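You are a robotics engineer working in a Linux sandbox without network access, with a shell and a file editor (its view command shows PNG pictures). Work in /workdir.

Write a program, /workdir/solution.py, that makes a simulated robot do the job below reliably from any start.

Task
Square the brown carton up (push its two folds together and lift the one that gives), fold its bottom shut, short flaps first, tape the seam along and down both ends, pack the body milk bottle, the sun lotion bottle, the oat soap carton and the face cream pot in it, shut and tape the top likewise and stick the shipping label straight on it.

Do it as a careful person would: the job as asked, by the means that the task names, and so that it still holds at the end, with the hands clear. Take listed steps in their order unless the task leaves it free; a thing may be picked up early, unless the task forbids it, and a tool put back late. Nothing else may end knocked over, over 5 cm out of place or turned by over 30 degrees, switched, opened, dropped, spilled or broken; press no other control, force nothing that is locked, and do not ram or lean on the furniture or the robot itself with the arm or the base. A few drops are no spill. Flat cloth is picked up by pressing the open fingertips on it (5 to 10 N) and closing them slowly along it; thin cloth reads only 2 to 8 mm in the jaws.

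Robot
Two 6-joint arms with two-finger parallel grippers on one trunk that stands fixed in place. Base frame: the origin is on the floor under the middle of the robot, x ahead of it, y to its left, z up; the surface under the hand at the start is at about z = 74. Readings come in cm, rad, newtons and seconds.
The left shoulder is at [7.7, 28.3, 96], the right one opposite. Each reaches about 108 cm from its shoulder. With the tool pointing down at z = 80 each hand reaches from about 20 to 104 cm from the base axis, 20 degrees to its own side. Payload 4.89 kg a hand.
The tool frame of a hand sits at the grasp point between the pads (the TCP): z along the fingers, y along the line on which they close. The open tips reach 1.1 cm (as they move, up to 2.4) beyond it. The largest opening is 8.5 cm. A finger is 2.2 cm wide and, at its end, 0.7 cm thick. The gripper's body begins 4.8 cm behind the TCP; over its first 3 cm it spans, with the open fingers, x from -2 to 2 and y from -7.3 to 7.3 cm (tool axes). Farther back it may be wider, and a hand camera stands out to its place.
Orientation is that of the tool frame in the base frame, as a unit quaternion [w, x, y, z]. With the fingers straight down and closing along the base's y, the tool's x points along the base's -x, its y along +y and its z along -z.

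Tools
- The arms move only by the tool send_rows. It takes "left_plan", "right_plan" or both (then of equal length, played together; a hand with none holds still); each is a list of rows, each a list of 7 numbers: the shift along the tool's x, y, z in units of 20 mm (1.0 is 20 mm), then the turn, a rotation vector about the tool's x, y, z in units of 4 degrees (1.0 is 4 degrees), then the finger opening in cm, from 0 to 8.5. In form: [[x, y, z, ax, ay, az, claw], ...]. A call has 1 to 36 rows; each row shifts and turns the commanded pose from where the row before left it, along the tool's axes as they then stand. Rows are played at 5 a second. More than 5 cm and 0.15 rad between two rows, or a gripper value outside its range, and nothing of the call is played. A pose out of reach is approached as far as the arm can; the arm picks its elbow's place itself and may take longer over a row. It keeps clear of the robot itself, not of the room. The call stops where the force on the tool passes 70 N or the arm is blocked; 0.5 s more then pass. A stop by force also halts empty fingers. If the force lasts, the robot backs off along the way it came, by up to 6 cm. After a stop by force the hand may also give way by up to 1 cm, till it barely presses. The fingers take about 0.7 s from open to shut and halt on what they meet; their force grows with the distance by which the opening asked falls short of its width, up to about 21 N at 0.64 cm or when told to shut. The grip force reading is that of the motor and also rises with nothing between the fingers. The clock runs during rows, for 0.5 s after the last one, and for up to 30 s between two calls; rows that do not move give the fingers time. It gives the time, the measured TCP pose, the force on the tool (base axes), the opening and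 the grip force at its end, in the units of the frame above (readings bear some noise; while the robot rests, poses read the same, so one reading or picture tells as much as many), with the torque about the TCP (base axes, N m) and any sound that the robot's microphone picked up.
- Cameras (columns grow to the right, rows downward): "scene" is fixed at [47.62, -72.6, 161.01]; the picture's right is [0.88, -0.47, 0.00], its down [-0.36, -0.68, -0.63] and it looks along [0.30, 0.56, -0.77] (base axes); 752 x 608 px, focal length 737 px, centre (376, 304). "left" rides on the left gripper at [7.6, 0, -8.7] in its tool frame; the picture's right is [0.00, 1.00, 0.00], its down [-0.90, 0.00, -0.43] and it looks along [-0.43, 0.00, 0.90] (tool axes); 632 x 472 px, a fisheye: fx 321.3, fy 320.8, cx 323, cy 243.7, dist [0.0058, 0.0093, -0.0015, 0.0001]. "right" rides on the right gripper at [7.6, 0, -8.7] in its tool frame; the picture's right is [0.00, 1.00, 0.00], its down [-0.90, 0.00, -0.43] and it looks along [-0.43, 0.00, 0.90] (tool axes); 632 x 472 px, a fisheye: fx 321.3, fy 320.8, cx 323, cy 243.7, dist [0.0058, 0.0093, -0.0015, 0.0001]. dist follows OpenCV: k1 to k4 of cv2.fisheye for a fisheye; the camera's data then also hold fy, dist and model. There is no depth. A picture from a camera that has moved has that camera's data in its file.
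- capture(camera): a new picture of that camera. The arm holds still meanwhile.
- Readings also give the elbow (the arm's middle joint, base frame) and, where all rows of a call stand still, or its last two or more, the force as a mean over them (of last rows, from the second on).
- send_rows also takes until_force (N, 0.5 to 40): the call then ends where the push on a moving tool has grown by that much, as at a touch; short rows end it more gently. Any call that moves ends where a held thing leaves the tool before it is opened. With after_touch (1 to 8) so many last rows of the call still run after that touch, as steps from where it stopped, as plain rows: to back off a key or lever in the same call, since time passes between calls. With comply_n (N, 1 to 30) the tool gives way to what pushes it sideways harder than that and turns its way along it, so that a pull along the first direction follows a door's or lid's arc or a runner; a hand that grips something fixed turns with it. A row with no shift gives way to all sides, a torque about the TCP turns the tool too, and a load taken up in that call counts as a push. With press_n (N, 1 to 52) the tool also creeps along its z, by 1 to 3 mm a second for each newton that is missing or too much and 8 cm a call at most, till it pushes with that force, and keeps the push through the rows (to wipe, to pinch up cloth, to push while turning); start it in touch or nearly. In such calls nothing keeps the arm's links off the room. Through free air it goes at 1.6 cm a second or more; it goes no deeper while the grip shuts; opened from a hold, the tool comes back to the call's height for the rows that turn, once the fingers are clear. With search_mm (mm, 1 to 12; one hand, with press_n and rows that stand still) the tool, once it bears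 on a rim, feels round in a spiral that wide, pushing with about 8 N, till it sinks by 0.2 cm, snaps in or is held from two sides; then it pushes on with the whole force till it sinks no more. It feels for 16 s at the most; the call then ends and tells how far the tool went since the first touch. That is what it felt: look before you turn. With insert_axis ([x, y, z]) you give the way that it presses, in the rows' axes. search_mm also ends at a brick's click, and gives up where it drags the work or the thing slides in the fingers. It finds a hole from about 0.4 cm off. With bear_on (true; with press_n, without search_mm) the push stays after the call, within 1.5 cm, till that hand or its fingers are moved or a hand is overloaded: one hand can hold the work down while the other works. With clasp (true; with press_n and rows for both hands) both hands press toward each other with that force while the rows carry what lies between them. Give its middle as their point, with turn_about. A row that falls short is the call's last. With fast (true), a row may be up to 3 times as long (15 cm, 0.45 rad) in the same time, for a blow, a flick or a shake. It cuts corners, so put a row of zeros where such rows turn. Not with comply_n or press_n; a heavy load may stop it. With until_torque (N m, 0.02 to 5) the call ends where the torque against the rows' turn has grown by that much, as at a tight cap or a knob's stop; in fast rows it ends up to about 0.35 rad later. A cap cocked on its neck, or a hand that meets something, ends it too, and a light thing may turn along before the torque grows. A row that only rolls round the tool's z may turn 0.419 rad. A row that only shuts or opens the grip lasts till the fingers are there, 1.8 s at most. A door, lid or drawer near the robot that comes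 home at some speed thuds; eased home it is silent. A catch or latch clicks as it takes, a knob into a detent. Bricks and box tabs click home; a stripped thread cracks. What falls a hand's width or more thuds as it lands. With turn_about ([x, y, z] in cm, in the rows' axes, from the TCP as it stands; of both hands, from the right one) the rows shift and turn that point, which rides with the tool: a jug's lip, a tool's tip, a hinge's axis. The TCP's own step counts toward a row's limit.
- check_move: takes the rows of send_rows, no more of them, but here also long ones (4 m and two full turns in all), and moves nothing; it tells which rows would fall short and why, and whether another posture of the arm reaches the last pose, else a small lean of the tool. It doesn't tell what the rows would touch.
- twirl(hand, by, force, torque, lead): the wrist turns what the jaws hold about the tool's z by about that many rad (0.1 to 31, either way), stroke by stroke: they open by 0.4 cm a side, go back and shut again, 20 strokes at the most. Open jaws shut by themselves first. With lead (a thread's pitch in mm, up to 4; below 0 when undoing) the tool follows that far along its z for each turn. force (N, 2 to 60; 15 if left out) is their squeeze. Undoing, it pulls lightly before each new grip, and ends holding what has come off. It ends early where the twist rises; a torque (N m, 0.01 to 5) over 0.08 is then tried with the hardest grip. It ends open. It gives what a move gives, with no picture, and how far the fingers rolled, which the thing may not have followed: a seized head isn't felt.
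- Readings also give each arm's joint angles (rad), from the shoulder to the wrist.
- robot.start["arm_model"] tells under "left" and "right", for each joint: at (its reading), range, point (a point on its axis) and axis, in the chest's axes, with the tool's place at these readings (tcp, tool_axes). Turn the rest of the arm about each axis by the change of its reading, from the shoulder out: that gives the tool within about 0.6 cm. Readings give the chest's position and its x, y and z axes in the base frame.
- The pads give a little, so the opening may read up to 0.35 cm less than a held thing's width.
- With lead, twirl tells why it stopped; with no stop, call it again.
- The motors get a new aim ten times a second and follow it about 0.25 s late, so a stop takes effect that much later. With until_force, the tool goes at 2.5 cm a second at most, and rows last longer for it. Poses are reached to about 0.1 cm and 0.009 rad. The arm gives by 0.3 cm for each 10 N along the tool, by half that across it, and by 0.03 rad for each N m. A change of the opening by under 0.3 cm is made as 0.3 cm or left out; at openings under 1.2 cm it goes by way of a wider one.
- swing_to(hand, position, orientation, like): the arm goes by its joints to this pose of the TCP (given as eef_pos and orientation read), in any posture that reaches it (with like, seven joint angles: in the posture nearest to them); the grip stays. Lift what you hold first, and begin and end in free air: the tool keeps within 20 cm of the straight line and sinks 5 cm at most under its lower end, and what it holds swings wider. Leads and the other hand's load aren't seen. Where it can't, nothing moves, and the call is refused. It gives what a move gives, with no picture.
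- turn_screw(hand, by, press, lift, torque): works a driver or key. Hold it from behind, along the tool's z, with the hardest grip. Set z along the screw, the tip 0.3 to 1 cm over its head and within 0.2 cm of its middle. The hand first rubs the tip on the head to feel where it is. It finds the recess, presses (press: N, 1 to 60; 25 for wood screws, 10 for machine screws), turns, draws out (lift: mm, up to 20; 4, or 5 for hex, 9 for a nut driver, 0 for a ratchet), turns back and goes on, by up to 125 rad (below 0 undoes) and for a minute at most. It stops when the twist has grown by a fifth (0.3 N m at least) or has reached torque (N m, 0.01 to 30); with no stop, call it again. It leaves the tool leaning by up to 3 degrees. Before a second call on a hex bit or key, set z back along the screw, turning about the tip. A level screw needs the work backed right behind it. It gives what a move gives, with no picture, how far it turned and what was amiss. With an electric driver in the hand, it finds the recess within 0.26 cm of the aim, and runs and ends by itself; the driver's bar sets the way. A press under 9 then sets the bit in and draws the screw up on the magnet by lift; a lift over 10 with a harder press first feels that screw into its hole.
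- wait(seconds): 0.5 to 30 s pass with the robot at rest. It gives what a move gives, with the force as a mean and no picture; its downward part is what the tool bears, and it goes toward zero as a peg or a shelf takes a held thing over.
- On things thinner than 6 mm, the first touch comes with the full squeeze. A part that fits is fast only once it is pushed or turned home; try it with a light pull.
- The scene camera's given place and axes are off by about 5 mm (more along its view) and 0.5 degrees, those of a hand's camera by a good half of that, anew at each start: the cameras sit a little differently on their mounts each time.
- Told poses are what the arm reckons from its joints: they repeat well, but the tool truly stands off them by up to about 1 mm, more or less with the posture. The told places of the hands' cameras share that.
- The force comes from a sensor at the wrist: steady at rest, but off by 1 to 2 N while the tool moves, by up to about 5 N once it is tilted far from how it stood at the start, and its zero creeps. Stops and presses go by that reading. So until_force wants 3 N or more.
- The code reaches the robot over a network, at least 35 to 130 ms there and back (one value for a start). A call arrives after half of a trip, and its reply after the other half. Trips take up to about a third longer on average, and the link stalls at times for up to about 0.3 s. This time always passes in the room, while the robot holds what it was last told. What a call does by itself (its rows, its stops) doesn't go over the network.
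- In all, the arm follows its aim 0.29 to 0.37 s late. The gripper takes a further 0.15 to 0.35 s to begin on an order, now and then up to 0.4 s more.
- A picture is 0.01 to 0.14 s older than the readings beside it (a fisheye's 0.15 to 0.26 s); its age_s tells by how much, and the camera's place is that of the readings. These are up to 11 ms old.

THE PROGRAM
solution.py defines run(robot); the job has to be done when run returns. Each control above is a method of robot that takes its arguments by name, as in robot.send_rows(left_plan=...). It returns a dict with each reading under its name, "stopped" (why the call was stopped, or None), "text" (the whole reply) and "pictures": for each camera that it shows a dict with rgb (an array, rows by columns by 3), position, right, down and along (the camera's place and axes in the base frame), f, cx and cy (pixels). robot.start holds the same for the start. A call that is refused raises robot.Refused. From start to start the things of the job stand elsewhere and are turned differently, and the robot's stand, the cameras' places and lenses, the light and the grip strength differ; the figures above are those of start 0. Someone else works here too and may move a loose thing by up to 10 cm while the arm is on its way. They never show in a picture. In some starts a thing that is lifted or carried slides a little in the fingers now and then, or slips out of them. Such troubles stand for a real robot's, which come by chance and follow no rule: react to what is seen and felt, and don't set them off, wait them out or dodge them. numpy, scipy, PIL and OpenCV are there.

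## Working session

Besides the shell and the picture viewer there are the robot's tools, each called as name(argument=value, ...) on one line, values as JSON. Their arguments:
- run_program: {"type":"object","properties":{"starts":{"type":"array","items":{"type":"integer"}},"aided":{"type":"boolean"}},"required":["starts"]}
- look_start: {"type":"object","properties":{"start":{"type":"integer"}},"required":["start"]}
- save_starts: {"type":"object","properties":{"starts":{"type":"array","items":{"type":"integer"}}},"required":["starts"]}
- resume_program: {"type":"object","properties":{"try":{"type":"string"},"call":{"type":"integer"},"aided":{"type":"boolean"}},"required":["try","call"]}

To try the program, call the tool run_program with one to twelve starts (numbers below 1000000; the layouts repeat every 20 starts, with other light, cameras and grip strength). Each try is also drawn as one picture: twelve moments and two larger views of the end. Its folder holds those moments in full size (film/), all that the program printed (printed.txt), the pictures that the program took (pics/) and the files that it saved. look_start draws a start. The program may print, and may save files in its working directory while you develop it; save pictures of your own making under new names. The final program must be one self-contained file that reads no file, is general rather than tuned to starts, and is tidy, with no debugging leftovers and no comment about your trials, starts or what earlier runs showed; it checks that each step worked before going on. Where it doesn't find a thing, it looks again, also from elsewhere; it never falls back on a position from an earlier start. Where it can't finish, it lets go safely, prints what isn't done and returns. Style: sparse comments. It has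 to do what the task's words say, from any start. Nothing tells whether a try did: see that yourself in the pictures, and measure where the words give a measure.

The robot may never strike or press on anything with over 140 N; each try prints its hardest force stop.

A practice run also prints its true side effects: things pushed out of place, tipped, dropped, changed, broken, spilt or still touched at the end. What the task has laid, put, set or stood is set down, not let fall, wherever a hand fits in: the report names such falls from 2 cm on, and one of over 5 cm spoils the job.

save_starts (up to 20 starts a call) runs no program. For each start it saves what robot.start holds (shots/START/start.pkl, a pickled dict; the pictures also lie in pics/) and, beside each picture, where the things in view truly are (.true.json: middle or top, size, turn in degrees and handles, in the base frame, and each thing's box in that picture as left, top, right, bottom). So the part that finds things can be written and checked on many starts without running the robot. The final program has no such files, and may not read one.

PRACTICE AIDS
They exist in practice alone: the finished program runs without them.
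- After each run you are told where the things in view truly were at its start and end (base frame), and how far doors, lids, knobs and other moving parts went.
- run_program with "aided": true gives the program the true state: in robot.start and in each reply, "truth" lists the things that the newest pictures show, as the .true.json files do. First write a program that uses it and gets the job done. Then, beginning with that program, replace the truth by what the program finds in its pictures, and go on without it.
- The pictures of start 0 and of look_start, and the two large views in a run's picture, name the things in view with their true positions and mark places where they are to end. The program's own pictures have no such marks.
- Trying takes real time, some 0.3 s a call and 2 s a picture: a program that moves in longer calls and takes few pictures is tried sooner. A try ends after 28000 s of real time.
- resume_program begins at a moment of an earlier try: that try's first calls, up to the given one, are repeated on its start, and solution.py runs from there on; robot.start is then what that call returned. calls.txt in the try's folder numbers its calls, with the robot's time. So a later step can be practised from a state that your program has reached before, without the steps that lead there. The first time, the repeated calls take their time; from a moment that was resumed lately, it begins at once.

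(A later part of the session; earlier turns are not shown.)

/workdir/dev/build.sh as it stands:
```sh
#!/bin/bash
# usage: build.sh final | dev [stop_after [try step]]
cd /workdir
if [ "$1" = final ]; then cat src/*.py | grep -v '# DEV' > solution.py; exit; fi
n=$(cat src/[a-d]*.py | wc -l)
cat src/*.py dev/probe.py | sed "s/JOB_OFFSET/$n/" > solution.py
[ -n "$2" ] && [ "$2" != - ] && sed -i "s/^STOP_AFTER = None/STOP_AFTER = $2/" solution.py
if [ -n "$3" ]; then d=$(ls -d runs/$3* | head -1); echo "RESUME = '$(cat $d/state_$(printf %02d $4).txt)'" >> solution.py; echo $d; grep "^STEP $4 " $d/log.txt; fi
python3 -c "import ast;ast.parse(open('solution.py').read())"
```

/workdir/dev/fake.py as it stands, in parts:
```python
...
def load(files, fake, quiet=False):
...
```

```bash
cd /workdir && sed -n 330,640p src/e_job.py; cat dev/probe.py
```

```text
        self.flaps[:2] = 88
        self.see_flaps()
        expect(self.flaps[:2].min() > 70, "a short flap doesn't stay down")

    def fold_long_flaps(self):
        arms = self.arms
        c, _, n = self.see_flaps()

        def at_edges(angle, off=0.0):
            """The fingers' flat sides against the flaps' free edges, which would catch under the linkage above."""
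            return [tips_at(c + out * (HALF_WIDTH - FLAP * sind(angle) + off) + (self.rim + FLAP * cosd(angle)) * Z
                            + 1.8 * leaning(out, 15)[:, 2], leaning(out, 15), 5.0, x=-1.1) for out in (n, -n)]

        widest = min(0.0, self.flaps[2:].min())
        beside = at_edges(widest, 2.0)
        arms.travel(self.rim + 13, **{hand: shifted(pose, 4 * Z) for hand, pose in zip(HANDS, beside)})
        expect(arms.both(beside, step=0.5, until_force=8), "a long flap is in the way")
        path = [self.on_flaps(False, angle, radius, 28) for angle, radius in
                ((15, 3.2), (35, 3.7), (50, 4.5), (65, 5), (80, 5), (90, 5))]
        if widest < -12:
            arms.both(*(at_edges(angle) for angle in np.linspace(widest, -5, 6)), step=0.8)
            expect(arms.both(self.on_flaps(False, 10, 5.5, 20), self.on_flaps(False, 30, 5.2, 28), *path[2:],
                             step=0.5, until_force=20), "a flap catches")
        else:
            self.fold_in_turn(False, path, 28)
        self.flaps = vec(90, 90, 45, 45)
        arms.both(self.on_flaps(False, 96, 5, 28), step=0.5)
        arms.wait(8)
        arms.both(*path[4:1:-1], self.on_flaps(False, 30, 5, 28, 3), step=1.2)
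        self.see_flaps()
        expect(self.flaps[2:].min() > 28, "a long flap doesn't stay down")

    def spread(self):
        """Bends the long flaps outward, so that a hand gets down to the bottom."""
        arms = self.arms
        self.see_flaps()

        def inside(angle, radius=5.0, off=0.0):
            return self.on_flaps(False, angle, radius, 15, off, inside=True)

        arms.travel(self.rim + 13, **dict(zip(HANDS, inside(0, 9.5, 1.6))))
        expect(arms.both(inside(0, 5.5, 1.6), step=0.5, until_force=8), "a long flap is in the way")
        arms.both(*(inside(-angle) for angle in (10, 30, 50, 70, 90, 100, 110)), step=1.0)
        arms.wait(4)
        arms.both(inside(-90), inside(-70), inside(-50), inside(-30, 6, 1), inside(-10, 12, 1), step=1.2)
        self.flaps[2:] = -62
        self.see_flaps()
        expect(self.flaps[2:].max() < -40, "the long flaps sprang back")

    # Taping

    def pressing(self, out, along, across, height, gap, lean=28):
        """The left fingertips over a place on the shut flaps."""
        c, d, n = self.axes()
        return touching(c + d * along + n * across + (self.rim + CARD / 2 + height) * Z, Z, leaning(out, lean), gap)

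    def take_gun(self):
        arms = self.arms
        for _ in range(3):
            gun = self.find("tape gun", "right", down(self.seen["tape gun"][2]), (-6, 0, 0))
            grip = (placed(GUN_GRIP - vec(*GUN_ROLL, -2.9), gun), turn(Z, gun[2]) @ gun_in_hand(0), 5.0)
            arms.travel(12, right=opened(shifted(grip, 7 * Z), WIDE))
            again = locate(arms.look("right"), "tape gun", gun, 14)
            if again is not None and norm((again - gun)[:2]) < 1.5:
                break
        expect(arms.one("right", grip, step=0.5, until_force=8), "the tape gun's handle isn't free")
        self.taken_from["right"] = grip
        arms.grasp("right", 2.2)
        arms.one("right", shifted(grip, (self.rim + 11) * Z), step=1.5)

    def gun_at(self, along, height, tilt, held):
        """The right hand's pose for a place of the roller over the seam; held is the gun's sag and length."""
        c, d, _ = self.axes()
        a, b = -d * sind(tilt) - Z * cosd(tilt), -d * cosd(tilt) + Z * sind(tilt)
        gun = np.column_stack([a, b, np.cross(a, b)])
        return (c + d * along + (self.rim + CARD / 2 + height) * Z + gun @ vec(-held[1], GUN_GRIP[1], -0.15),
                gun @ gun_in_hand(held[0]), 0.0)

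    def see_roller(self, held):
        """Measures how the gun sits in the fingers, from the left camera's view of its roller."""
        view = self.arms.look("left")[0]
        position, axes = self.arms.measured("right")

        def roller(values):
            points = np.vstack([drum(1.3, (-2.4, 2.4)), block([-3], [1.25], (-2.4, 2.4))])
            return [(points - vec(-values[1], GUN_GRIP[1], -0.15)) @ gun_in_hand(values[0]) @ axes.T + position]

        patch = Patch(view, roller(held)[0].mean(axis=0), 9, "tape orange")
        patch.score = ndimage.grey_closing(patch.score, 15)  # bridges the glint on the tape
        held, share = fit([patch], roller, [held + (sag, slide) for sag in range(-12, 13, 2) for slide in range(-2, 3)],
                          (1.0, 0.4), lambda values: (values[1] + GUN_GRIP[0]) ** 2)
        expect(share > 0.35 and abs(held[0] - 7) < 14, "the tape gun has turned in the fingers")
        return held

    def lay_tape(self):
        """Rolls the tape up the far wall, along the seam and down the near wall, where it tears off."""
        arms = self.arms
        _, d, n = self.axes()
        held, leg = vec(8.0, 20.3), 6.0 if self.rim > LOW_RIM else 4.5
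        arms.one("right", self.gun_at(-15.5, 9, 0, held))
        for _ in range(3):
            arms.one("right", self.gun_at(-14.5, 2.0, 0, held), step=1.5)
            before, held = held, self.see_roller(held)
            if abs(held - before) @ (0.36, 1) < 0.6:
                break

        def roll(*places, step, shift=(0.0, 0.0)):
            arms.one("right", *(self.gun_at(s + shift[0], z + shift[1], tilt, held) for s, z, tilt in places), step=step)

        def bear(place, way, stiffness):
            """Shifts the roller that way (along, up) till it presses as it should."""
            shift = 0.0
            for _ in range(4):
                roll(place, step=0.4, shift=vec(*way) * shift)
                arms.wait()
                push = (free - arms.force("right")) @ (d * way[0] + Z * way[1])
                if -1.3 < push - ROLLER_PUSH < 2.8:
                    break
                shift = np.clip(shift + (ROLLER_PUSH - push) / stiffness, -1.5, 1.5)
            expect(push > 4, "the roller doesn't bear on the carton")
            return vec(*way) * shift

        roll((-14.5, -leg, 0), step=1.5)
        arms.wait()
        free = arms.force("right")
        shift = bear((-10.9, -leg, 0), (1, 0), 5)
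        roll((-10.9, -leg / 2, 5), (-10.9, -0.3, 12), step=0.6, shift=shift)
        roll((-11.2, 0.7, 15), (-11.2, 1.1, 15), (-10.5, 1.1, 15), step=0.3, shift=shift / 2)
        shift = bear((-9.5, 0.9, 15), (0, -1), 20)
        roll((-4, 0.9, 20), step=0.8, shift=shift)

        # The tape now holds the flaps; the left hand makes way and pins the carton from the side.
        lifted = shifted(arms.aim["left"], 4 * Z)
        arms.one("left", lifted, shifted(lifted, 12 * n), self.pressing(n, -1, 13, 5, 5.0),
                 self.pressing(n, -1, 6, 2.5, 5.0))
        arms.one("left", self.pressing(n, -1, 6, -0.9, 5.0), step=0.6)
        roll((4, 0.8, 35), (10.5, 0.5, 55), step=0.9, shift=shift)
        roll((12.5, 0.5, 58), (13.2, 0, 60), (13.6, -1.5, 60), step=0.6, shift=shift)
        arms.wait()
        free = arms.force("right")
        shift = bear((11.8, -1.5, 60), (-1, 0), 14)
        roll((11.8, -leg, 60), step=0.6, shift=shift)
        roll((14.5, -leg, 60), (16, 2 - leg, 55), (16, 8, 30), step=1.5)
        arms.move({"left": [shifted(arms.aim["left"], 8 * Z + 6 * n)], "right": [shifted(arms.aim["right"], -22 * Y)]})

    def is_taped(self):
        """Whether there is tape on both sides of the whole seam and on both end walls."""
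        c, d, _ = self.axes()
        top = self.rim + CARD / 2
        self.arms.travel(top + 14, left=(c + 11 * d + (top + 14) * Z, leaning(d, 25), WIDE),
                         right=(c - 11 * d + (top + 14) * Z, leaning(heading(self.pose[2] + 145), 25), WIDE))
        views = self.arms.look(*HANDS)
        grids = [sheet((x, x + 7), (y, y + 0.4), top) for x in (-10.5, -3.5, 3.5) for y in (-0.9, 0.5)]
        grids += [sheet((top - 3.2, top - 1), (-0.9, 0.9), x)[..., ::-1] for x in (HALF_LENGTH, -HALF_LENGTH)]
        return all(share_of(views, placed(grid, self.pose), "tape orange") > 0.7 for grid in grids)

    def tape(self):
        arms = self.arms
        _, d, _ = self.see_flaps()
        arms.travel(self.rim + 13, left=self.pressing(d, 8, 0, 6.5, WIDE),
                    right=(placed((-6, 0, 27), self.seen["tape gun"]), down(), WIDE))
        arms.one("left", self.pressing(d, 8, 0, 2, 8.0), self.pressing(d, 8, 0, 0, 7.0),
                 self.pressing(d, 8, 0, -0.8, 7.0), step=0.8)
        expect(7 < arms.force("left")[2] < 35, "the flaps don't lie flat under the fingers")
        self.take_gun()
        self.lay_tape()
        self.flaps = np.full(4, 90.0)
        self.put_back("right")
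        self.see_flaps()
        expect(self.is_taped(), "the tape doesn't cover the seam and both ends")

    # Packing

    def take(self, name):
        """Picks a thing up with the camera on the side away from the carton."""
        arms, n = self.arms, self.axes()[2]
        width, height, _ = GOODS[name]
        self.seen.setdefault(name, self.seen["tray"])

        def grip_at(pose):
            middle = placed(X * (THINGS[name].marks is CAP), pose)
            way = heading(115 + wrap(pose[2] - 115, 180)) if "pot" not in name else n
            return tips_at(middle - 0.6 * way * ("bottle" in name) + (0.4 + height) * Z, leaning(way, 0), width)

        pose = self.find(name, "left", leaning(n, 0))
        for _ in range(4):
            arms.travel(self.rim + 10 if arms.aim["left"][0][2] > TABLE + 15 else 12,
                        left=opened(shifted(grip_at(pose), (5.2 - height) * Z), WIDE))
            before, pose = pose, locate(arms.look("left"), name, pose, 14)
            if pose is None:
                pose = self.find(name, "left", leaning(n, 0))
            elif norm((pose - before)[:2]) < 1.5:
                break
        self.seen[name] = pose
        grip = opened(grip_at(pose), width + 1.8)
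        arms.one("left", shifted(grip, (5.2 - height) * Z), (None, None, None), (None, None, None))
        expect(arms.one("left", grip, step=0.5, until_force=6), f"there is no room beside the {name}")
        self.taken_from["left"] = grip
        arms.grasp("left", width)
        arms.one("left", shifted(grip, 3 * Z), step=1.0)

    def part_bottles(self):
        """Opens the fingers between the bottles, which makes a bed for the soap."""
        arms = self.arms
        c, d, n = self.axes()
        middle = np.mean([(spot(self.seen[name]) - c) @ d for name in GOODS if "bottle" in name])
        between = tips_at(c + np.clip(middle, -1.5, 1.5) * d - 1.8 * n + 2.1 * Z, leaning(n, 0), 0.0)
        arms.travel(self.rim + 13, left=shifted(between, 4 * Z))
        arms.one("left", between, step=0.5, until_force=10)
        if arms.measured("left")[0][2] < between[0][2] + 0.9:
            between = tips_at(c - 1.8 * n + 2.1 * Z, leaning(n, 0), 0.0)
            arms.one("left", *(opened(shifted(between, -0.02 * gap ** 2 * Z), gap)
                               for gap in (2, 4, 6, 7, 8, WIDE, WIDE)))
            arms.grip("left", 6.0)
        arms.one("left", shifted(arms.aim["left"], 20 * Z))

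    def pack(self, name):
        arms = self.arms
        c, d, n = self.see_flaps()
        width, height, (along, across, floor) = GOODS[name]
        if name == "oat soap carton":
            self.part_bottles()
        self.take(name)
        goal = tips_at(c + d * along + n * across + (floor + height) * Z, leaning(n, 0), width)
        arms.travel(self.rim + 13, left=shifted(goal, (self.rim + 1.5 - floor) * Z))
        arms.check_hold("left")
        expect(arms.one("left", shifted(goal, 1.2 * Z), step=0.5, until_force=8), f"the {name} doesn't go in")
        arms.one("left", shifted(goal, -0.8 * Z), step=0.25, until_force=4)
        arms.release("left", width + 1.2)
        arms.one("left", (c - 2 * n + 22 * Z, None, None), (None, None, WIDE), step=2.0)
        inside = locate(arms.look("left"), name, goal[0], 8)
        expect(inside is not None, f"I don't see the {name} in the carton")
        self.seen[name] = inside

    # Labelling

    def take_label(self):
        """Pinches the corner that stands out over the feeder, from the right side, and peels the label off."""
        arms = self.arms
        label = self.find("label", "right", down())
        along, inward = heading(label[2]), heading(label[2] + 90)
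        axes = frame(inward * cosd(26) - Z * sind(26), -along)

        def corner(depth, height, gap):
            return opened(tips_at(placed((-4.7, depth - 3.8, 7.5 + height), label), axes, 0.0), gap)

        arms.travel(20, right=corner(-3, 1, 3.0))
        expect(arms.one("right", corner(1.8, 0, 3.0), step=0.5, until_force=6), "the label's corner isn't free")
        arms.one("right", corner(1.8, 0.6, 3.0), corner(1.8, 0.6, 0.0), corner(1.8, 0.6, 0.0))
        arms.one("right", corner(1.8, 5, 0.0), corner(0, 10, 0.0), step=0.5)

    def label(self):
        arms = self.arms
        c, d, n = self.see_flaps()
        top = self.rim + CARD / 2
        watching = self.pressing(n, 0, 2, 10, WIDE)
        arms.travel(top + 14, left=watching)
        self.take_label()

        # The label droops from the pinch so that its far edge touches first.
        aim = c - 3.0 * n + top * Z
        axes, pinch = frame(n * cosd(20) - Z * sind(20), d), aim + 4.7 * d + (3.8 - 5.8 * cosd(20)) * n

        def holding(back, height, gap=0.0):
            return opened(tips_at(pinch - back * n + height * Z, axes, 0.0), gap)

        def hanging(values):
            paper = block(np.linspace(-10.4, 1, 5), (-2.0, 5.8), [0])
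            paper[:, 2] = -0.015 * paper[:, 0] ** 2
            plane = np.array([d, n * cosd(28) - Z * sind(28), Z * cosd(28) + n * sind(28)])
            return [pinch + 4.5 * Z + (paper @ turn(Z, values[2]).T + vec(*values[:2], 0)) @ plane]

        arms.travel(top + 12, right=holding(0, 4.5))
        values, share = fit([Patch(arms.look("left")[0], aim + 3 * Z, 12, "white")], hanging,
                            list(itertools.product((-1, 0, 1), (-1, 0, 1), range(-20, 21, 5))), (0.4, 0.4, 3))
        expect(share > 0.55, "the label isn't in the fingers")
        axes, pinch = turn(Z, values[2]) @ axes, pinch - d * values[0] - n * values[1]
        arms.one("right", holding(0, 4.5), holding(0, 2.0), step=0.5)
        arms.one("right", holding(0, 2.0, 1.0), holding(0, 2.0, 1.0), holding(0, 1.7, 1.0))
        arms.one("left", self.pressing(n, 0, -1.0, 4, 6.0), self.pressing(n, 0, -2.0, 2, 6.0))
        arms.one("left", self.pressing(n, 0, -2.0, -0.5, 6.0), step=0.4)
        arms.one("right", holding(5, 1.7, 1.0), step=0.5)
        arms.one("right", holding(12, 8, 1.0))
        for across, gap in itertools.product((-0.7, -3.0, -5.4), (8.0, 2.6)):
            above = self.pressing(n, 0, across, 1.5, gap, 8)
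            arms.one("left", shifted(arms.aim["left"], 2 * Z), above, above, above, step=1.0)
            arms.one("left", shifted(above, -2 * Z), step=0.4)
        arms.one("left", shifted(arms.aim["left"], 3 * Z), watching)
        stuck, share = fit([Patch(arms.look("left")[0], aim, 12, "white")],
                           lambda pose: [placed(block((-5.7, 5.7), (-3.8, 3.8), [top]), pose)],
                           [(aim[0], aim[1], self.pose[2])], (0.5, 0.5, 3))
        if share < 0.75 or abs(stuck[2] - self.pose[2]) > 5:
            print("Not done well: the label doesn't lie flat and straight.")


def run(robot):
    job = Job(robot)
    steps = job.steps()
    for done, (_, step) in enumerate(steps):
        try:
            job.attempt(step)
        except Failed as trouble:
            print(f"Stopped because {trouble}. Not done: {'; '.join(name for name, _ in steps[done:-1])}.")
            return
    print("The carton is packed, taped and labelled.")


# ================= probe (development only)
import sys, pickle, base64, time, traceback
np.set_printoptions(precision=2, suppress=True, linewidth=250)
RESUME = None
STOP_AFTER = None
_LOG = open('log.txt', 'w')
def log(*a): print(*a, file=_LOG, flush=True)
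def f1(v): return '(' + ' '.join('%.1f' % x for x in v) + ')'
def f2(v): return '(' + ' '.join('%.2f' % x for x in v) + ')'
_AB = {'C left wall': 'W', 'C front bottom flap': 'Fb', 'C back bottom flap': 'Bb', 'C left bottom flap': 'Lb', 'C right bottom flap': 'Rb',
       'C front top flap': 'Ft', 'C back top flap': 'Bt', 'C left top flap': 'Lt', 'C right top flap': 'Rt'}
class Probe:
    def __init__(s, robot, calls=0):
        s.r, s.calls, s.start, s.Refused, s.T, s.clock, s.last = robot, calls, robot.start, robot.Refused, {}, 0, {}
        s.take(robot.start)
    def take(s, r):
        if r.get('truth'): s.T = {t['name'].replace('brown carton', 'C'): t for t in r['truth']}
        s.clock = r.get('clock', s.clock); s.last = r
    def __getattr__(s, k):
        def call(**kw):
            try: r = getattr(s.r, k)(**kw)
            except s.Refused as e:
                log('REFUSED', k, e); raise
            s.calls += 1; s.take(r)
            if r.get('stopped') and 'as much as was asked' not in r['stopped'] or r.get('heard'): log('STOP #%d %.0fs %s of %d rows: %s heard %s' % (s.calls, s.clock, where(), len(kw.get('left_plan') or kw.get('right_plan') or []), r.get('stopped'), r.get('heard')))
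            return r
        return call
P = None
def where():
    fr = sys._getframe(2); out = []
    while fr:
        if fr.f_code.co_qualname.startswith('Job.') and fr.f_code.co_name not in ('attempt', '<genexpr>'): out.append('%s:%d' % (fr.f_code.co_name, fr.f_lineno - JOB0))
        fr = fr.f_back
    return out[0] if out else ''
JOB0 = JOB_OFFSET
def carton_truth():
    T = P.T
    if 'C' not in T: return ''
    s = 'C%s%.0f/%.0f' % (f1(T['C']['centre']), T['C']['yaw'], T['C']['tilt'])
    if 'C back wall' in T: s += ' mid' + f2((np.array(T['C']['centre']) + T['C back wall']['centre']) / 2)
    return s + ' ' + ' '.join('%s%.0f' % (a, T[n]['now']) for n, a in _AB.items() if n in T and abs(T[n]['now']) > 1.5)
def status(A, hands):
    s = A.state
    txt = ' '.join('%s%s F%s g%.1f' % (h[0], f1(A.read(h, 'eef_pos')), f1(A.force(h)), s[h + '_finger_gap']) for h in hands)
    extra = [(str(v)[:90] if k == 'stopped' else k[:40] + ':' + str(v)[:110]) for k, v in s.items() if not k.startswith(('left_', 'right_', 'chest', 'left joints', 'right joints', 'stopped in', 'stops so')) and k not in ('text', 'clock', 'truth', 'pictures', 'taken') and v]
    return '%s %s %s' % (txt, carton_truth(), extra or '')
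_move = Arms.move
def move(self, paths, *a, **k):
    try: return _move(self, paths, *a, **k)
    finally: log('  #%d %.0fs %s %s' % (P.calls, P.clock, where(), status(self, list(paths))))
Arms.move = move
_wait = Arms.wait
def wait(self, *a):
    _wait(self, *a); log('  #%d %.0fs %s wait %s' % (P.calls, P.clock, where(), status(self, [h for h in HANDS if norm(self.force(h)) > 3])))
Arms.wait = wait
def true_pose(name, T):
    key = {'flat carton': 'C', 'tray': 'yellow kit tray', 'tape gun': 'red tape gun', 'label': 'shipping label'}.get(name, name)
    if key not in T: return None
    t = T[key]; c = np.array(t['centre']); yaw = t['yaw']
    if name == 'flat carton': c = c + 7.5 * heading(yaw)
    elif name == 'tape gun': c = c + 3.4 * heading(yaw) + .7 * heading(yaw + 90)
    else: yaw += 90
    if 'bottle' in name: c = c - 1.0 * heading(yaw)
    return vec(c[0], c[1], wrap(yaw))
_locate = locate; SEES = []
def locate(views, name, *a, **k):
    t0 = time.process_time(); p = _locate(views, name, *a, **k); t = true_pose(name, P.T); e = ''
    if p is not None and t is not None:
        e = p - t; e[2] = wrap(e[2], 360 if THINGS[name].marks is not None or 'gun' in name else 180) * ('pot' not in name); e[:2] = turn(Z, -t[2])[:2, :2] @ e[:2]; e = 'err' + f2(e)
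    SEES.append((name, a, k, [(v.lens['position'], v.eye - v.lens['position'], v.white) for v in views], t, P.T)); pickle.dump(SEES, open('sees.pkl', 'wb'))
    log('SEE #%d %s %s: %s share %.2f true %s %s (%.1fs)' % (P.calls, where(), name, None if p is None else f1(p), SHARE, None if t is None else f1(t), e, time.process_time() - t0))
    return p
_fit = fit
def fit(patches, solids, *a, **k):
    t0 = time.process_time(); v, share = _fit(patches, solids, *a, **k)
    if sys._getframe(1).f_code.co_name != 'locate':
        log('FIT #%d %s %s share %.2f | %s (%.1fs)' % (P.calls, where(), f2(v), share, carton_truth(), time.process_time() - t0))
        ims = []
        for p in patches:
            im = cv2.cvtColor(np.clip(128 + 120 * p.score, 0, 255).astype(np.uint8), cv2.COLOR_GRAY2BGR)
            cv2.drawContours(im, cv2.findContours(p.silhouette(solids(v)), cv2.RETR_LIST, cv2.CHAIN_APPROX_NONE)[0], -1, (0, 0, 255)); ims.append(im)
        cv2.imwrite('fit_%03d.png' % P.calls, np.hstack(ims))
    return v, share
_see_roller = Job.see_roller
def see_roller(self, held):
    try: return _see_roller(self, held)
    finally:
        g = P.T.get('red tape gun')
        if g:
            p, R = self.arms.measured('right'); G = R @ gun_in_hand(0).T
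            v = G.T @ (np.array(g['centre']) - g['handles'][0]); sag = math.degrees(math.atan2(-v[2], v[0]))
            log('GUN true sag %.1f grip %s' % (sag, f2((G @ turn(Y, sag)).T @ (p - g['handles'][0]) + vec(-23.35, 3.45, 0))))
Job.see_roller = see_roller
_share_of = share_of
def share_of(*a):
    v = _share_of(*a); log('SHARE %s %.2f' % (where(), v)); return v
_expect = expect
def expect(c, m):
    if not c: log('FAILED #%d %s: %s' % (P.calls, where(), m))
    _expect(c, m)
_attempt = Job.attempt
class Halt(Exception): pass
def attempt(self, step):
    self.at = getattr(self, 'at', -1) + 1
    if RESUME and self.at < self.begin: return
    if STOP_AFTER is not None and self.at > STOP_AFTER: raise Halt
    A = self.arms
    state = ({k: v for k, v in vars(self).items() if k not in ('arms', 'begin', 'last_look')}, {k: v for k, v in vars(A).items() if k not in ('robot', 'state')}, P.calls)
    open('state_%02d.txt' % self.at, 'w').write(base64.b64encode(pickle.dumps(state)).decode())
    log('STEP %d %s: call %d, %.0f s' % (self.at, self.steps()[self.at][0], P.calls, P.clock))
    _attempt(self, step)
Job.attempt = attempt
_init = Job.__init__
def init(self, robot):
    if RESUME:
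        j, a, P.calls = pickle.loads(base64.b64decode(RESUME))
        if 'left_eef_pos' not in robot.start: robot.start = robot.wait(seconds=0.5)
    _init(self, robot)
    if RESUME:
        vars(self).update(j); vars(self.arms).update(a); self.begin, self.at = j['at'], -1
Job.__init__ = init
_run = run
def run(robot):
    global P
    P = Probe(robot)
    try: _run(P)
    except Halt: pass
    except Exception:
        log(traceback.format_exc()); print(traceback.format_exc()[-600:])
    log('END call %d, %.0f s' % (P.calls, P.clock))
```

```bash
cd /workdir && ls runs/041_start5 | head -50 | tr '\n' ' '; echo; grep -H "GUN true" runs/0[34]*/log.txt | sed 's/runs\///; s/\/log.txt:GUN true//' | awk '{k=$1; $1=""; a[k]=a[k] " |" $0} END {for (k in a) print k, a[k]}' | sort | cut -c1-260
```

```text
calls.txt film film.png fit_031.png fit_035.png fit_046.png fit_056.png fit_075.png fit_093.png fit_109.png fit_140.png fit_148.png fit_159.png fit_170.png fit_179.png fit_202.png fit_225.png fit_253.png fit_276.png fit_295.png fit_306.png fit_327.png fit_353.png fit_379.png log.txt pics printed.txt sees.pkl solution.py state_00.txt state_01.txt state_02.txt state_03.txt state_04.txt state_05.txt state_06.txt state_07.txt state_08.txt state_09.txt state_10.txt state_11.txt state_12.txt state_13.txt state_14.txt state_15.txt state_16.txt 
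035_start8  | sag 7.6 grip (-20.44 3.38 -0.24) | sag 7.8 grip (-20.47 3.46 -0.27)
037_start3  | sag 9.3 grip (-20.39 3.51 -0.36) | sag 9.3 grip (-20.40 3.45 -0.34) | sag 10.1 grip (-20.36 3.50 -0.31) | sag 10.1 grip (-20.31 3.48 -0.35)
037_start9  | sag 10.1 grip (-20.30 3.48 -0.36) | sag 10.3 grip (-20.31 3.41 -0.40) | sag 10.2 grip (-20.21 3.39 -0.37) | sag 10.3 grip (-20.27 3.37 -0.37)
038_start0  | sag 11.0 grip (-20.33 3.47 -0.30) | sag 10.9 grip (-20.31 3.41 -0.31) | sag 12.4 grip (-20.41 3.45 -0.20) | sag 12.0 grip (-20.41 3.44 -0.15) | sag 12.3 grip (-20.45 3.46 -0.25) | sag 12.4 grip (-20.40 3.48 -0.24) | sag 10.8 grip (-20.27 3.52 -0.
038_start10  | sag 11.3 grip (-20.19 3.43 -0.22) | sag 12.0 grip (-20.24 3.46 -0.29)
038_start11  | sag 0.4 grip (-20.01 3.38 0.03) | sag 0.6 grip (-20.03 3.45 0.01) | sag 1.3 grip (-20.17 3.45 -0.01) | sag 1.1 grip (-20.18 3.39 -0.03) | sag 0.7 grip (-20.16 3.42 -0.02) | sag -0.3 grip (-20.23 3.40 0.15) | sag 0.0 grip (-20.17 3.48 0.15)
038_start16  | sag 10.7 grip (-20.19 3.40 -0.33) | sag 10.4 grip (-20.18 3.39 -0.33)
039_start0  | sag 12.2 grip (-20.41 3.49 -0.22) | sag 11.9 grip (-20.35 3.47 -0.18) | sag 11.9 grip (-20.32 3.43 -0.17) | sag 12.2 grip (-20.40 3.45 -0.19) | sag 12.6 grip (-20.42 3.45 -0.19) | sag 12.0 grip (-20.46 3.42 -0.15) | sag 13.4 grip (-20.36 3.48 -0.
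039_start10  | sag 0.5 grip (-20.07 3.38 0.11) | sag 0.5 grip (-20.06 3.46 0.12) | sag 11.0 grip (-20.27 3.41 -0.32) | sag 10.6 grip (-20.33 3.44 -0.29)
039_start11  | sag 2.8 grip (-20.26 3.40 -0.16) | sag 2.5 grip (-20.25 3.46 -0.12) | sag -0.1 grip (-20.01 3.44 -0.03) | sag 0.4 grip (-20.03 3.44 -0.06)
039_start16  | sag 10.5 grip (-20.20 3.45 -0.34) | sag 10.1 grip (-20.23 3.46 -0.35) | sag 10.6 grip (-20.16 3.43 -0.37) | sag 12.0 grip (-20.19 3.43 -0.26) | sag 11.5 grip (-20.23 3.36 -0.27) | sag 10.5 grip (-20.19 3.38 -0.31) | sag 10.6 grip (-20.19 3.37 -0
040_start0  | sag 12.3 grip (-20.31 3.41 -0.22) | sag 12.1 grip (-20.32 3.48 -0.25) | sag 11.8 grip (-20.46 3.43 -0.21) | sag 12.1 grip (-20.47 3.49 -0.24)
040_start14  | sag 10.7 grip (-20.59 3.41 -0.31) | sag 10.9 grip (-20.59 3.48 -0.30) | sag 10.8 grip (-20.32 3.43 -0.26) | sag 11.1 grip (-20.34 3.45 -0.25)
040_start16  | sag 10.9 grip (-20.30 3.38 -0.26) | sag 10.9 grip (-20.24 3.41 -0.30)
040_start17  | sag 10.4 grip (-20.59 3.48 -0.37) | sag 10.1 grip (-20.54 3.38 -0.38) | sag 9.9 grip (-20.58 3.48 -0.32) | sag 10.5 grip (-20.56 3.49 -0.36)
040_start5  | sag 9.9 grip (-20.30 3.42 -0.30)
040_start7  | sag 9.5 grip (-20.36 3.42 -0.41) | sag 7.7 grip (-20.61 3.41 -0.19) | sag 7.5 grip (-20.53 3.49 -0.18) | sag 8.0 grip (-20.56 3.44 -0.23) | sag 3.1 grip (-20.43 3.42 -0.03) | sag 2.9 grip (-20.34 3.47 -0.07)
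041_start16  | sag 11.3 grip (-20.13 3.41 -0.25) | sag 11.8 grip (-20.17 3.34 -0.25) | sag 11.7 grip (-20.19 3.40 -0.30) | sag 11.2 grip (-20.17 3.37 -0.27)
041_start21  | sag 13.5 grip (-20.57 3.48 -0.01) | sag 13.6 grip (-20.59 3.49 -0.05) | sag 9.7 grip (-20.51 3.48 -0.17)
041_start22  | sag 9.6 grip (-20.39 3.51 -0.40) | sag 11.0 grip (-20.78 3.51 -0.23) | sag 11.3 grip (-20.82 3.45 -0.26)
041_start24  | sag 7.4 grip (-20.18 3.37 -0.31) | sag 7.4 grip (-20.20 3.42 -0.32) | sag 2.7 grip (-19.91 3.36 -0.09) | sag 2.4 grip (-19.97 3.33 -0.01)
041_start26  | sag 0.7 grip (-19.94 3.43 -0.00) | sag -0.0 grip (-19.92 3.46 -0.03) | sag 0.1 grip (-20.11 3.44 0.01) | sag 0.3 grip (-20.04 3.44 -0.02)
041_start5  | sag 10.0 grip (-20.36 3.46 -0.26)
```

```bash
cd /workdir && grep -n "take_gun\|STOP" runs/041_start5/log.txt | cut -c1-260 | tail -24; echo; grep -n "take_gun\|STOP" runs/034_start8/log.txt | cut -c1-260 | tail -14
```

```text
114:  #103 249s take_gun:397 r(63.0 -23.5 76.9) F(0.1 -0.8 1.1) g2.2 C(56.0 -7.1 86.6)-20/90 mid(59.00 0.00 86.60) W87 Fb90 Bb90 Lb90 Rb91 
115:  #104 250s take_gun:397 wait l(51.1 2.9 93.7) F(0.3 -0.8 14.6) g7.2 C(56.0 -7.1 86.6)-20/90 mid(59.00 0.00 86.60) W87 Fb90 Bb90 Lb90 Rb91 
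116:  #105 255s take_gun:398 r(63.1 -23.5 105.5) F(-0.4 -0.3 -4.1) g2.2 C(56.0 -7.1 86.6)-20/90 mid(59.00 0.00 86.60) W87 Fb90 Bb90 Lb90 Rb91 
126:STOP #114 274s roll:437 of 14 rows: None heard rip, rip
128:STOP #115 276s roll:437 of 10 rows: None heard rip
132:STOP #118 282s roll:437 of 10 rows: None heard rip, rip
134:STOP #119 283s lay_tape:463 of 23 rows: stopped in row 3 (left hand): the held thing left the tool; the commanded pose is now the measured one heard None
138:STOP #123 298s roll:437 of 30 rows: None heard rip, rip, rip, rip
142:STOP #126 304s roll:437 of 5 rows: None heard rip
145:STOP #128 307s roll:437 of 8 rows: None heard rip
147:STOP #129 312s roll:437 of 18 rows: None heard snap
149:STOP #130 313s lay_tape:473 of 8 rows: stopped in row 4 (left hand): the held thing left the tool; the commanded pose is now the measured one heard None
347:  #312 688s take_gun:391 r(63.2 -23.3 84.0) F(-0.4 0.0 0.8) g8.5 C(58.9 -7.2 79.2)160/90 mid(61.25 0.10 79.20) Fb90 Bb90 Rb90 Ft90 Bt90 Lt90 Rt90 
348:  #313 689s take_gun:392 wait l(53.2 3.0 86.2) F(-1.0 -1.9 14.2) g7.2 C(58.9 -7.2 79.2)160/90 mid(61.25 0.10 79.20) Fb90 Bb90 Rb90 Ft90 Bt90 Lt90 Rt90 
349:SEE #314 take_gun:392 tape gun: (72.4 -19.7 6.8) share 0.85 true (72.4 -20.5 4.0) err(0.05 0.76 2.76) (0.1s)
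350:  #315 693s take_gun:395 r(63.3 -23.3 76.8) F(-0.4 0.1 0.8) g5.0 C(58.9 -7.2 79.2)160/90 mid(61.25 0.10 79.20) Fb90 Bb90 Rb90 Ft90 Bt90 Lt90 Rt90 
351:  #316 695s take_gun:397 r(63.3 -23.3 76.9) F(-0.9 0.0 1.2) g2.2 C(58.9 -7.2 79.2)160/90 mid(61.25 0.10 79.20) Fb90 Bb90 Rb90 Ft90 Bt90 Lt90 Rt90 
352:  #317 696s take_gun:397 wait l(53.2 3.0 86.2) F(-1.0 -1.9 14.3) g7.2 C(58.9 -7.2 79.2)160/90 mid(61.25 0.10 79.20) Fb90 Bb90 Rb90 Ft90 Bt90 Lt90 Rt90 
353:STOP #318 700s take_gun:398 of 15 rows: stopped in row 15 (right hand): the held thing left the tool; the commanded pose is now the measured one heard None
354:  #319 701s take_gun:398 wait l(53.2 3.0 86.5) F(-3.2 -0.5 8.5) g7.2 C(59.1 -7.1 79.2)161/90 mid(61.30 0.30 79.20) Fb90 Bb90 Rb90 Ft87 Bt87 Lt90 Rt90 
355:  #319 701s take_gun:398 r(63.2 -23.2 98.1) F(-0.3 -0.5 0.1) g0.0 C(59.1 -7.1 79.2)161/90 mid(61.30 0.30 79.20) Fb90 Bb90 Rb90 Ft87 Bt87 Lt90 Rt90 
369:STOP #333 726s overview:89 of 15 rows: stopped in row 4 (left hand): the held thing left the tool; the commanded pose is now the measured one heard None
392:STOP #359 762s overview:89 of 15 rows: stopped in row 4 (left hand): the held thing left the tool; the commanded pose is now the measured one heard None
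415:STOP #385 797s overview:89 of 15 rows: stopped in row 4 (left hand): the held thing left the tool; the commanded pose is now the measured one heard None

10:  #88 197s take_gun:362 r(50.7 -31.2 83.9) F(0.3 -0.7 -0.1) g8.5 C(56.2 -6.9 86.6)-20/90 mid(58.95 0.30 86.60) W89 Fb90 Bb90 Lb90 Rb90 
11:  #89 198s take_gun:363 wait l(50.9 3.3 93.6) F(0.6 0.5 15.8) g7.2 C(56.2 -6.9 86.6)-20/90 mid(58.95 0.30 86.60) W89 Fb90 Bb90 Lb90 Rb90 
12:SEE #90 take_gun:363 tape gun: (60.6 -28.7 0.7) share 0.88 true (60.2 -28.8 0.0) err(0.45 0.11 0.74) (0.1s)
13:  #91 202s take_gun:366 r(50.8 -31.2 76.8) F(0.0 -0.6 -0.4) g5.0 C(56.2 -6.9 86.6)-20/90 mid(58.95 0.30 86.60) W89 Fb90 Bb90 Lb90 Rb90 
14:  #92 204s take_gun:368 r(50.8 -31.2 76.8) F(0.1 -0.8 0.1) g2.2 C(56.2 -6.9 86.6)-20/90 mid(58.95 0.30 86.60) W89 Fb90 Bb90 Lb90 Rb90 
15:  #93 205s take_gun:368 wait l(50.9 3.3 93.6) F(0.5 0.5 15.8) g7.2 C(56.2 -6.9 86.6)-20/90 mid(58.95 0.30 86.60) W89 Fb90 Bb90 Lb90 Rb90 
16:  #95 212s take_gun:369 wait l(50.9 3.3 94.0) F(-0.4 1.6 7.6) g7.0 C(56.2 -6.9 86.6)-20/90 mid(58.95 0.30 86.60) W89 Fb87 Bb87 Lb90 Rb90 
17:  #95 212s take_gun:369 r(50.9 -31.2 105.5) F(0.1 -0.6 -0.4) g0.0 C(56.2 -6.9 86.6)-20/90 mid(58.95 0.30 86.60) W89 Fb87 Bb87 Lb90 Rb90 
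```

```bash
cd /workdir && ls runs/041_start5/pics | tr '\n' ' '; ls runs/041_start5/film; cat dev/mont.py; python3 - <<'E'
import pickle
S=pickle.load(open('runs/041_start5/sees.pkl','rb'))
for s in S:
    if s[0]=='tape gun': print(s[5].get('red tape gun'))
E
```

```text
000_left.json 000_left.png 000_right.json 000_right.png 000_scene.json 000_scene.png 004_left.json 004_left.png 005_right.json 005_right.png 008_left.json 008_left.png 009_right.json 009_right.png 018_left.json 018_left.png 019_right.json 019_right.png 039_left.json 039_left.png 040_right.json 040_right.png 043_left.json 043_left.png 044_right.json 044_right.png 057_left.json 057_left.png 058_right.json 058_right.png 071_left.json 071_left.png 072_right.json 072_right.png 096_left.json 096_left.png 097_right.json 097_right.png 118_left.json 118_left.png 119_right.json 119_right.png 125_right.json 125_right.png 128_right.json 128_right.png 137_left.json 137_left.png 172_left.json 172_left.png 173_right.json 173_right.png 176_left.json 176_left.png 177_right.json 177_right.png 180_left.json 180_left.png 181_right.json 181_right.png 192_left.json 192_left.png 193_right.json 193_right.png 204_left.json 204_left.png 205_right.json 205_right.png 214_left.json 214_left.png 215_right.json 215_right.png 219_left.json 219_left.png 222_left.json 222_left.png 236_left.json 236_left.png 239_left.json 239_left.png 240_right.json 240_right.png 243_left.json 243_left.png 246_left.json 246_left.png 260_left.json 260_left.png 264_left.json 264_left.png 265_right.json 265_right.png 273_left.json 273_left.png 276_left.json 276_left.png 290_left.json 290_left.png 294_left.json 294_left.png 295_right.json 295_right.png 298_left.json 298_left.png 301_left.json 301_left.png 315_left.json 315_left.png 318_left.json 318_left.png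 319_right.json 319_right.png 339_left.json 339_left.png 340_right.json 340_right.png 351_left.json 351_left.png 352_right.json 352_right.png 357_right.json 357_right.png 360_right.json 360_right.png 373_left.json 373_left.png 374_right.json 374_right.png 379_right.json 379_right.png 383_left.json 383_left.png 384_right.json 384_right.png 387_left.json 387_left.png 388_right.json 388_right.png 391_left.json 391_left.png 392_right.json 392_right.png 400_left.json 400_left.png 401_right.json 401_right.png 406_right.json 406_right.png 410_left.json 410_left.png 411_right.json 411_right.png 414_left.json 414_left.png 415_right.json 415_right.png 418_left.json 418_left.png 419_right.json 419_right.png 426_left.json 426_left.png 427_right.json 427_right.png 433_right.json 433_right.png 437_left.json 437_left.png 438_right.json 438_right.png 441_left.json 441_left.png 442_right.json 442_right.png 445_left.json 445_left.png 446_right.json 446_right.png 00_0s.png
01_29s.png
02_73s.png
03_101s.png
04_131s.png
05_194s.png
06_250s.png
07_350s.png
08_437s.png
09_542s.png
10_749s.png
11_814s.png
import sys
from PIL import Image, ImageDraw
def mont(files,out,cols=3,w=640,labels=None):
    ims=[Image.open(f).convert('RGB') if isinstance(f,str) else f for f in files]
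    h=int(w*ims[0].height/ims[0].width)
    rows=(len(ims)+cols-1)//cols
    M=Image.new('RGB',(cols*w,rows*h))
    for i,im in enumerate(ims):
        im=im.resize((w,h),Image.LANCZOS)
        ImageDraw.Draw(im).text((4,4),labels[i] if labels else str(files[i])[-28:],fill=(255,255,0))
        M.paste(im,((i%cols)*w,(i//cols)*h))
    M.save(out)
if __name__=='__main__':
    mont(sys.argv[4:],sys.argv[1],int(sys.argv[2]),int(sys.argv[3]))
{'name': 'red tape gun', 'centre': [69.0, -21.5, 76.9], 'size': [30.7, 12.5, 5.8], 'yaw': 3.0, 'tilt': 0, 'foot_top_z': [74.0, 79.8], 'handles': [[59.8, -23.8, 76.9]]}
{'name': 'red tape gun', 'centre': [69.0, -21.5, 76.9], 'size': [30.7, 12.5, 5.8], 'yaw': 3.0, 'tilt': 0, 'foot_top_z': [74.0, 79.8], 'handles': [[59.8, -23.8, 76.9]]}
{'name': 'red tape gun', 'centre': [69.0, -21.5, 76.9], 'size': [30.7, 12.5, 5.8], 'yaw': 3.0, 'tilt': 0, 'foot_top_z': [74.0, 79.8], 'handles': [[59.8, -23.8, 76.9]]}
None
{'name': 'red tape gun', 'centre': [69.0, -21.5, 76.9], 'size': [30.7, 12.5, 5.8], 'yaw': 3.0, 'tilt': 0, 'foot_top_z': [74.0, 79.8], 'handles': [[59.8, -23.8, 76.9]]}
None
{'name': 'red tape gun', 'centre': [69.1, -21.4, 76.9], 'size': [30.7, 12.5, 5.8], 'yaw': 4.0, 'tilt': 0, 'foot_top_z': [74.0, 79.8], 'handles': [[59.9, -23.7, 76.9]]}
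{'name': 'red tape gun', 'centre': [53.7, -11.7, 78.9], 'size': [30.7, 12.5, 5.8], 'yaw': -31.0, 'tilt': 90, 'foot_top_z': [67.6, 90.3], 'handles': [[45.7, -6.9, 77.2]]}
{'name': 'red tape gun', 'centre': [53.7, -11.7, 78.9], 'size': [30.7, 12.5, 5.8], 'yaw': -31.0, 'tilt': 90, 'foot_top_z': [67.6, 90.3], 'handles': [[45.7, -6.9, 77.2]]}
None
{'name': 'red tape gun', 'centre': [53.7, -11.7, 78.9], 'size': [30.7, 12.5, 5.8], 'yaw': -31.0, 'tilt': 90, 'foot_top_z': [67.6, 90.3], 'handles': [[45.7, -6.9, 77.2]]}
{'name': 'red tape gun', 'centre': [53.7, -11.7, 78.9], 'size': [30.7, 12.5, 5.8], 'yaw': -31.0, 'tilt': 90, 'foot_top_z': [67.6, 90.3], 'handles': [[45.7, -6.9, 77.2]]}
{'name': 'red tape gun', 'centre': [53.7, -11.7, 78.9], 'size': [30.7, 12.5, 5.8], 'yaw': -31.0, 'tilt': 90, 'foot_top_z': [67.6, 90.3], 'handles': [[45.7, -6.9, 77.2]]}
None
{'name': 'red tape gun', 'centre': [53.7, -11.7, 78.9], 'size': [30.7, 12.5, 5.8], 'yaw': -31.0, 'tilt': 90, 'foot_top_z': [67.6, 90.3], 'handles': [[45.7, -6.9, 77.2]]}
{'name': 'red tape gun', 'centre': [53.7, -11.7, 78.9], 'size': [30.7, 12.5, 5.8], 'yaw': -31.0, 'tilt': 90, 'foot_top_z': [67.6, 90.3], 'handles': [[45.7, -6.9, 77.2]]}
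{'name': 'red tape gun', 'centre': [53.7, -11.7, 78.9], 'size': [30.7, 12.5, 5.8], 'yaw': -31.0, 'tilt': 90, 'foot_top_z': [67.6, 90.3], 'handles': [[45.7, -6.9, 77.2]]}
None
{'name': 'red tape gun', 'centre': [53.7, -11.7, 78.9], 'size': [30.7, 12.5, 5.8], 'yaw': -31.0, 'tilt': 90, 'foot_top_z': [67.6, 90.3], 'handles': [[45.7, -6.9, 77.2]]}
```

```bash
cd /workdir && P=runs/041_start5/pics && python3 dev/mont.py /tmp/m.png 2 632 $P/357_right.png $P/360_right.png $P/137_left.png runs/041_start5/film/06_250s.png
```

```text
(no output)
```

View /tmp/m.png

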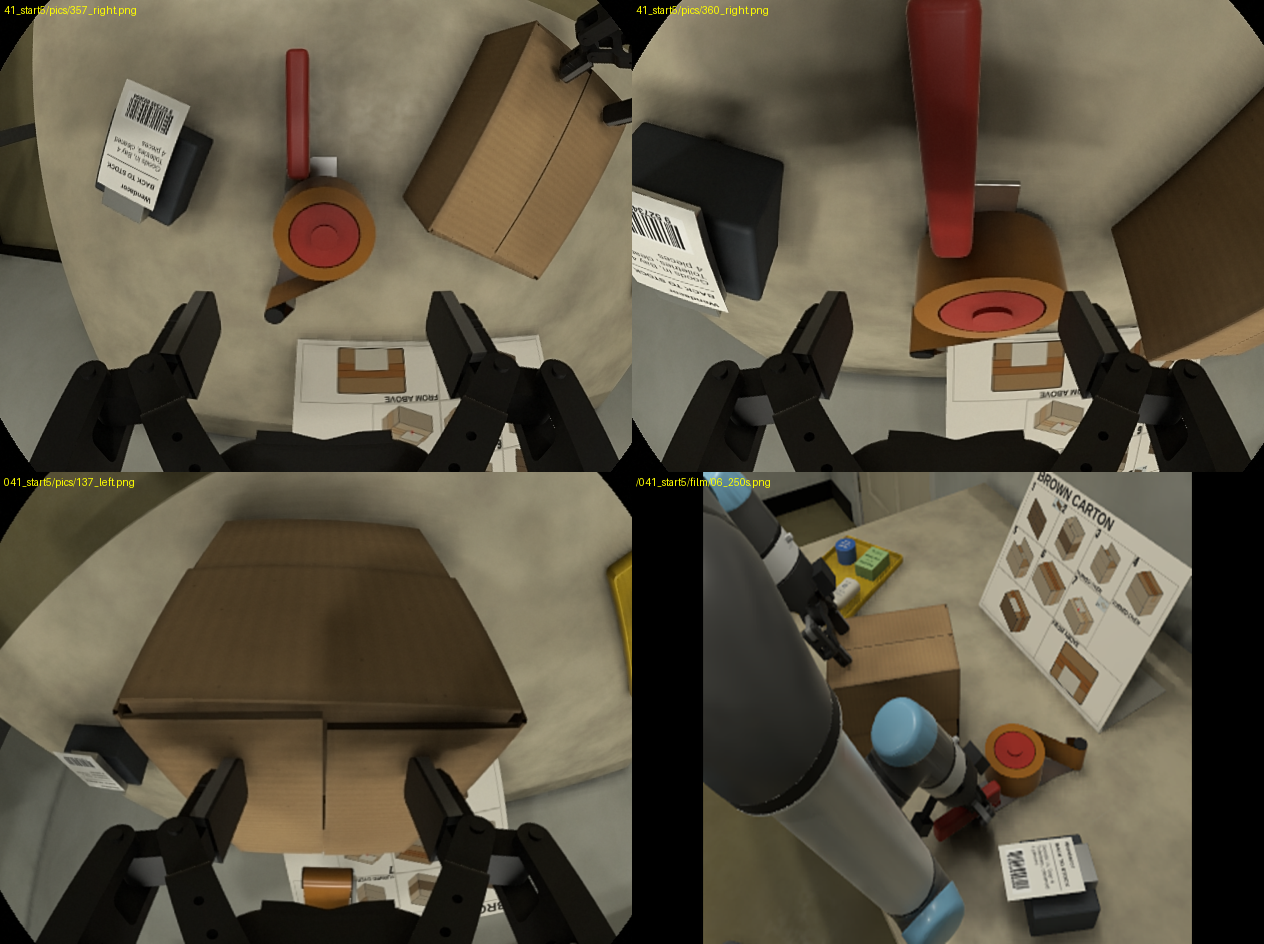

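```bash
cd /workdir && dev/build.sh dev
```

```text
(no output)
```

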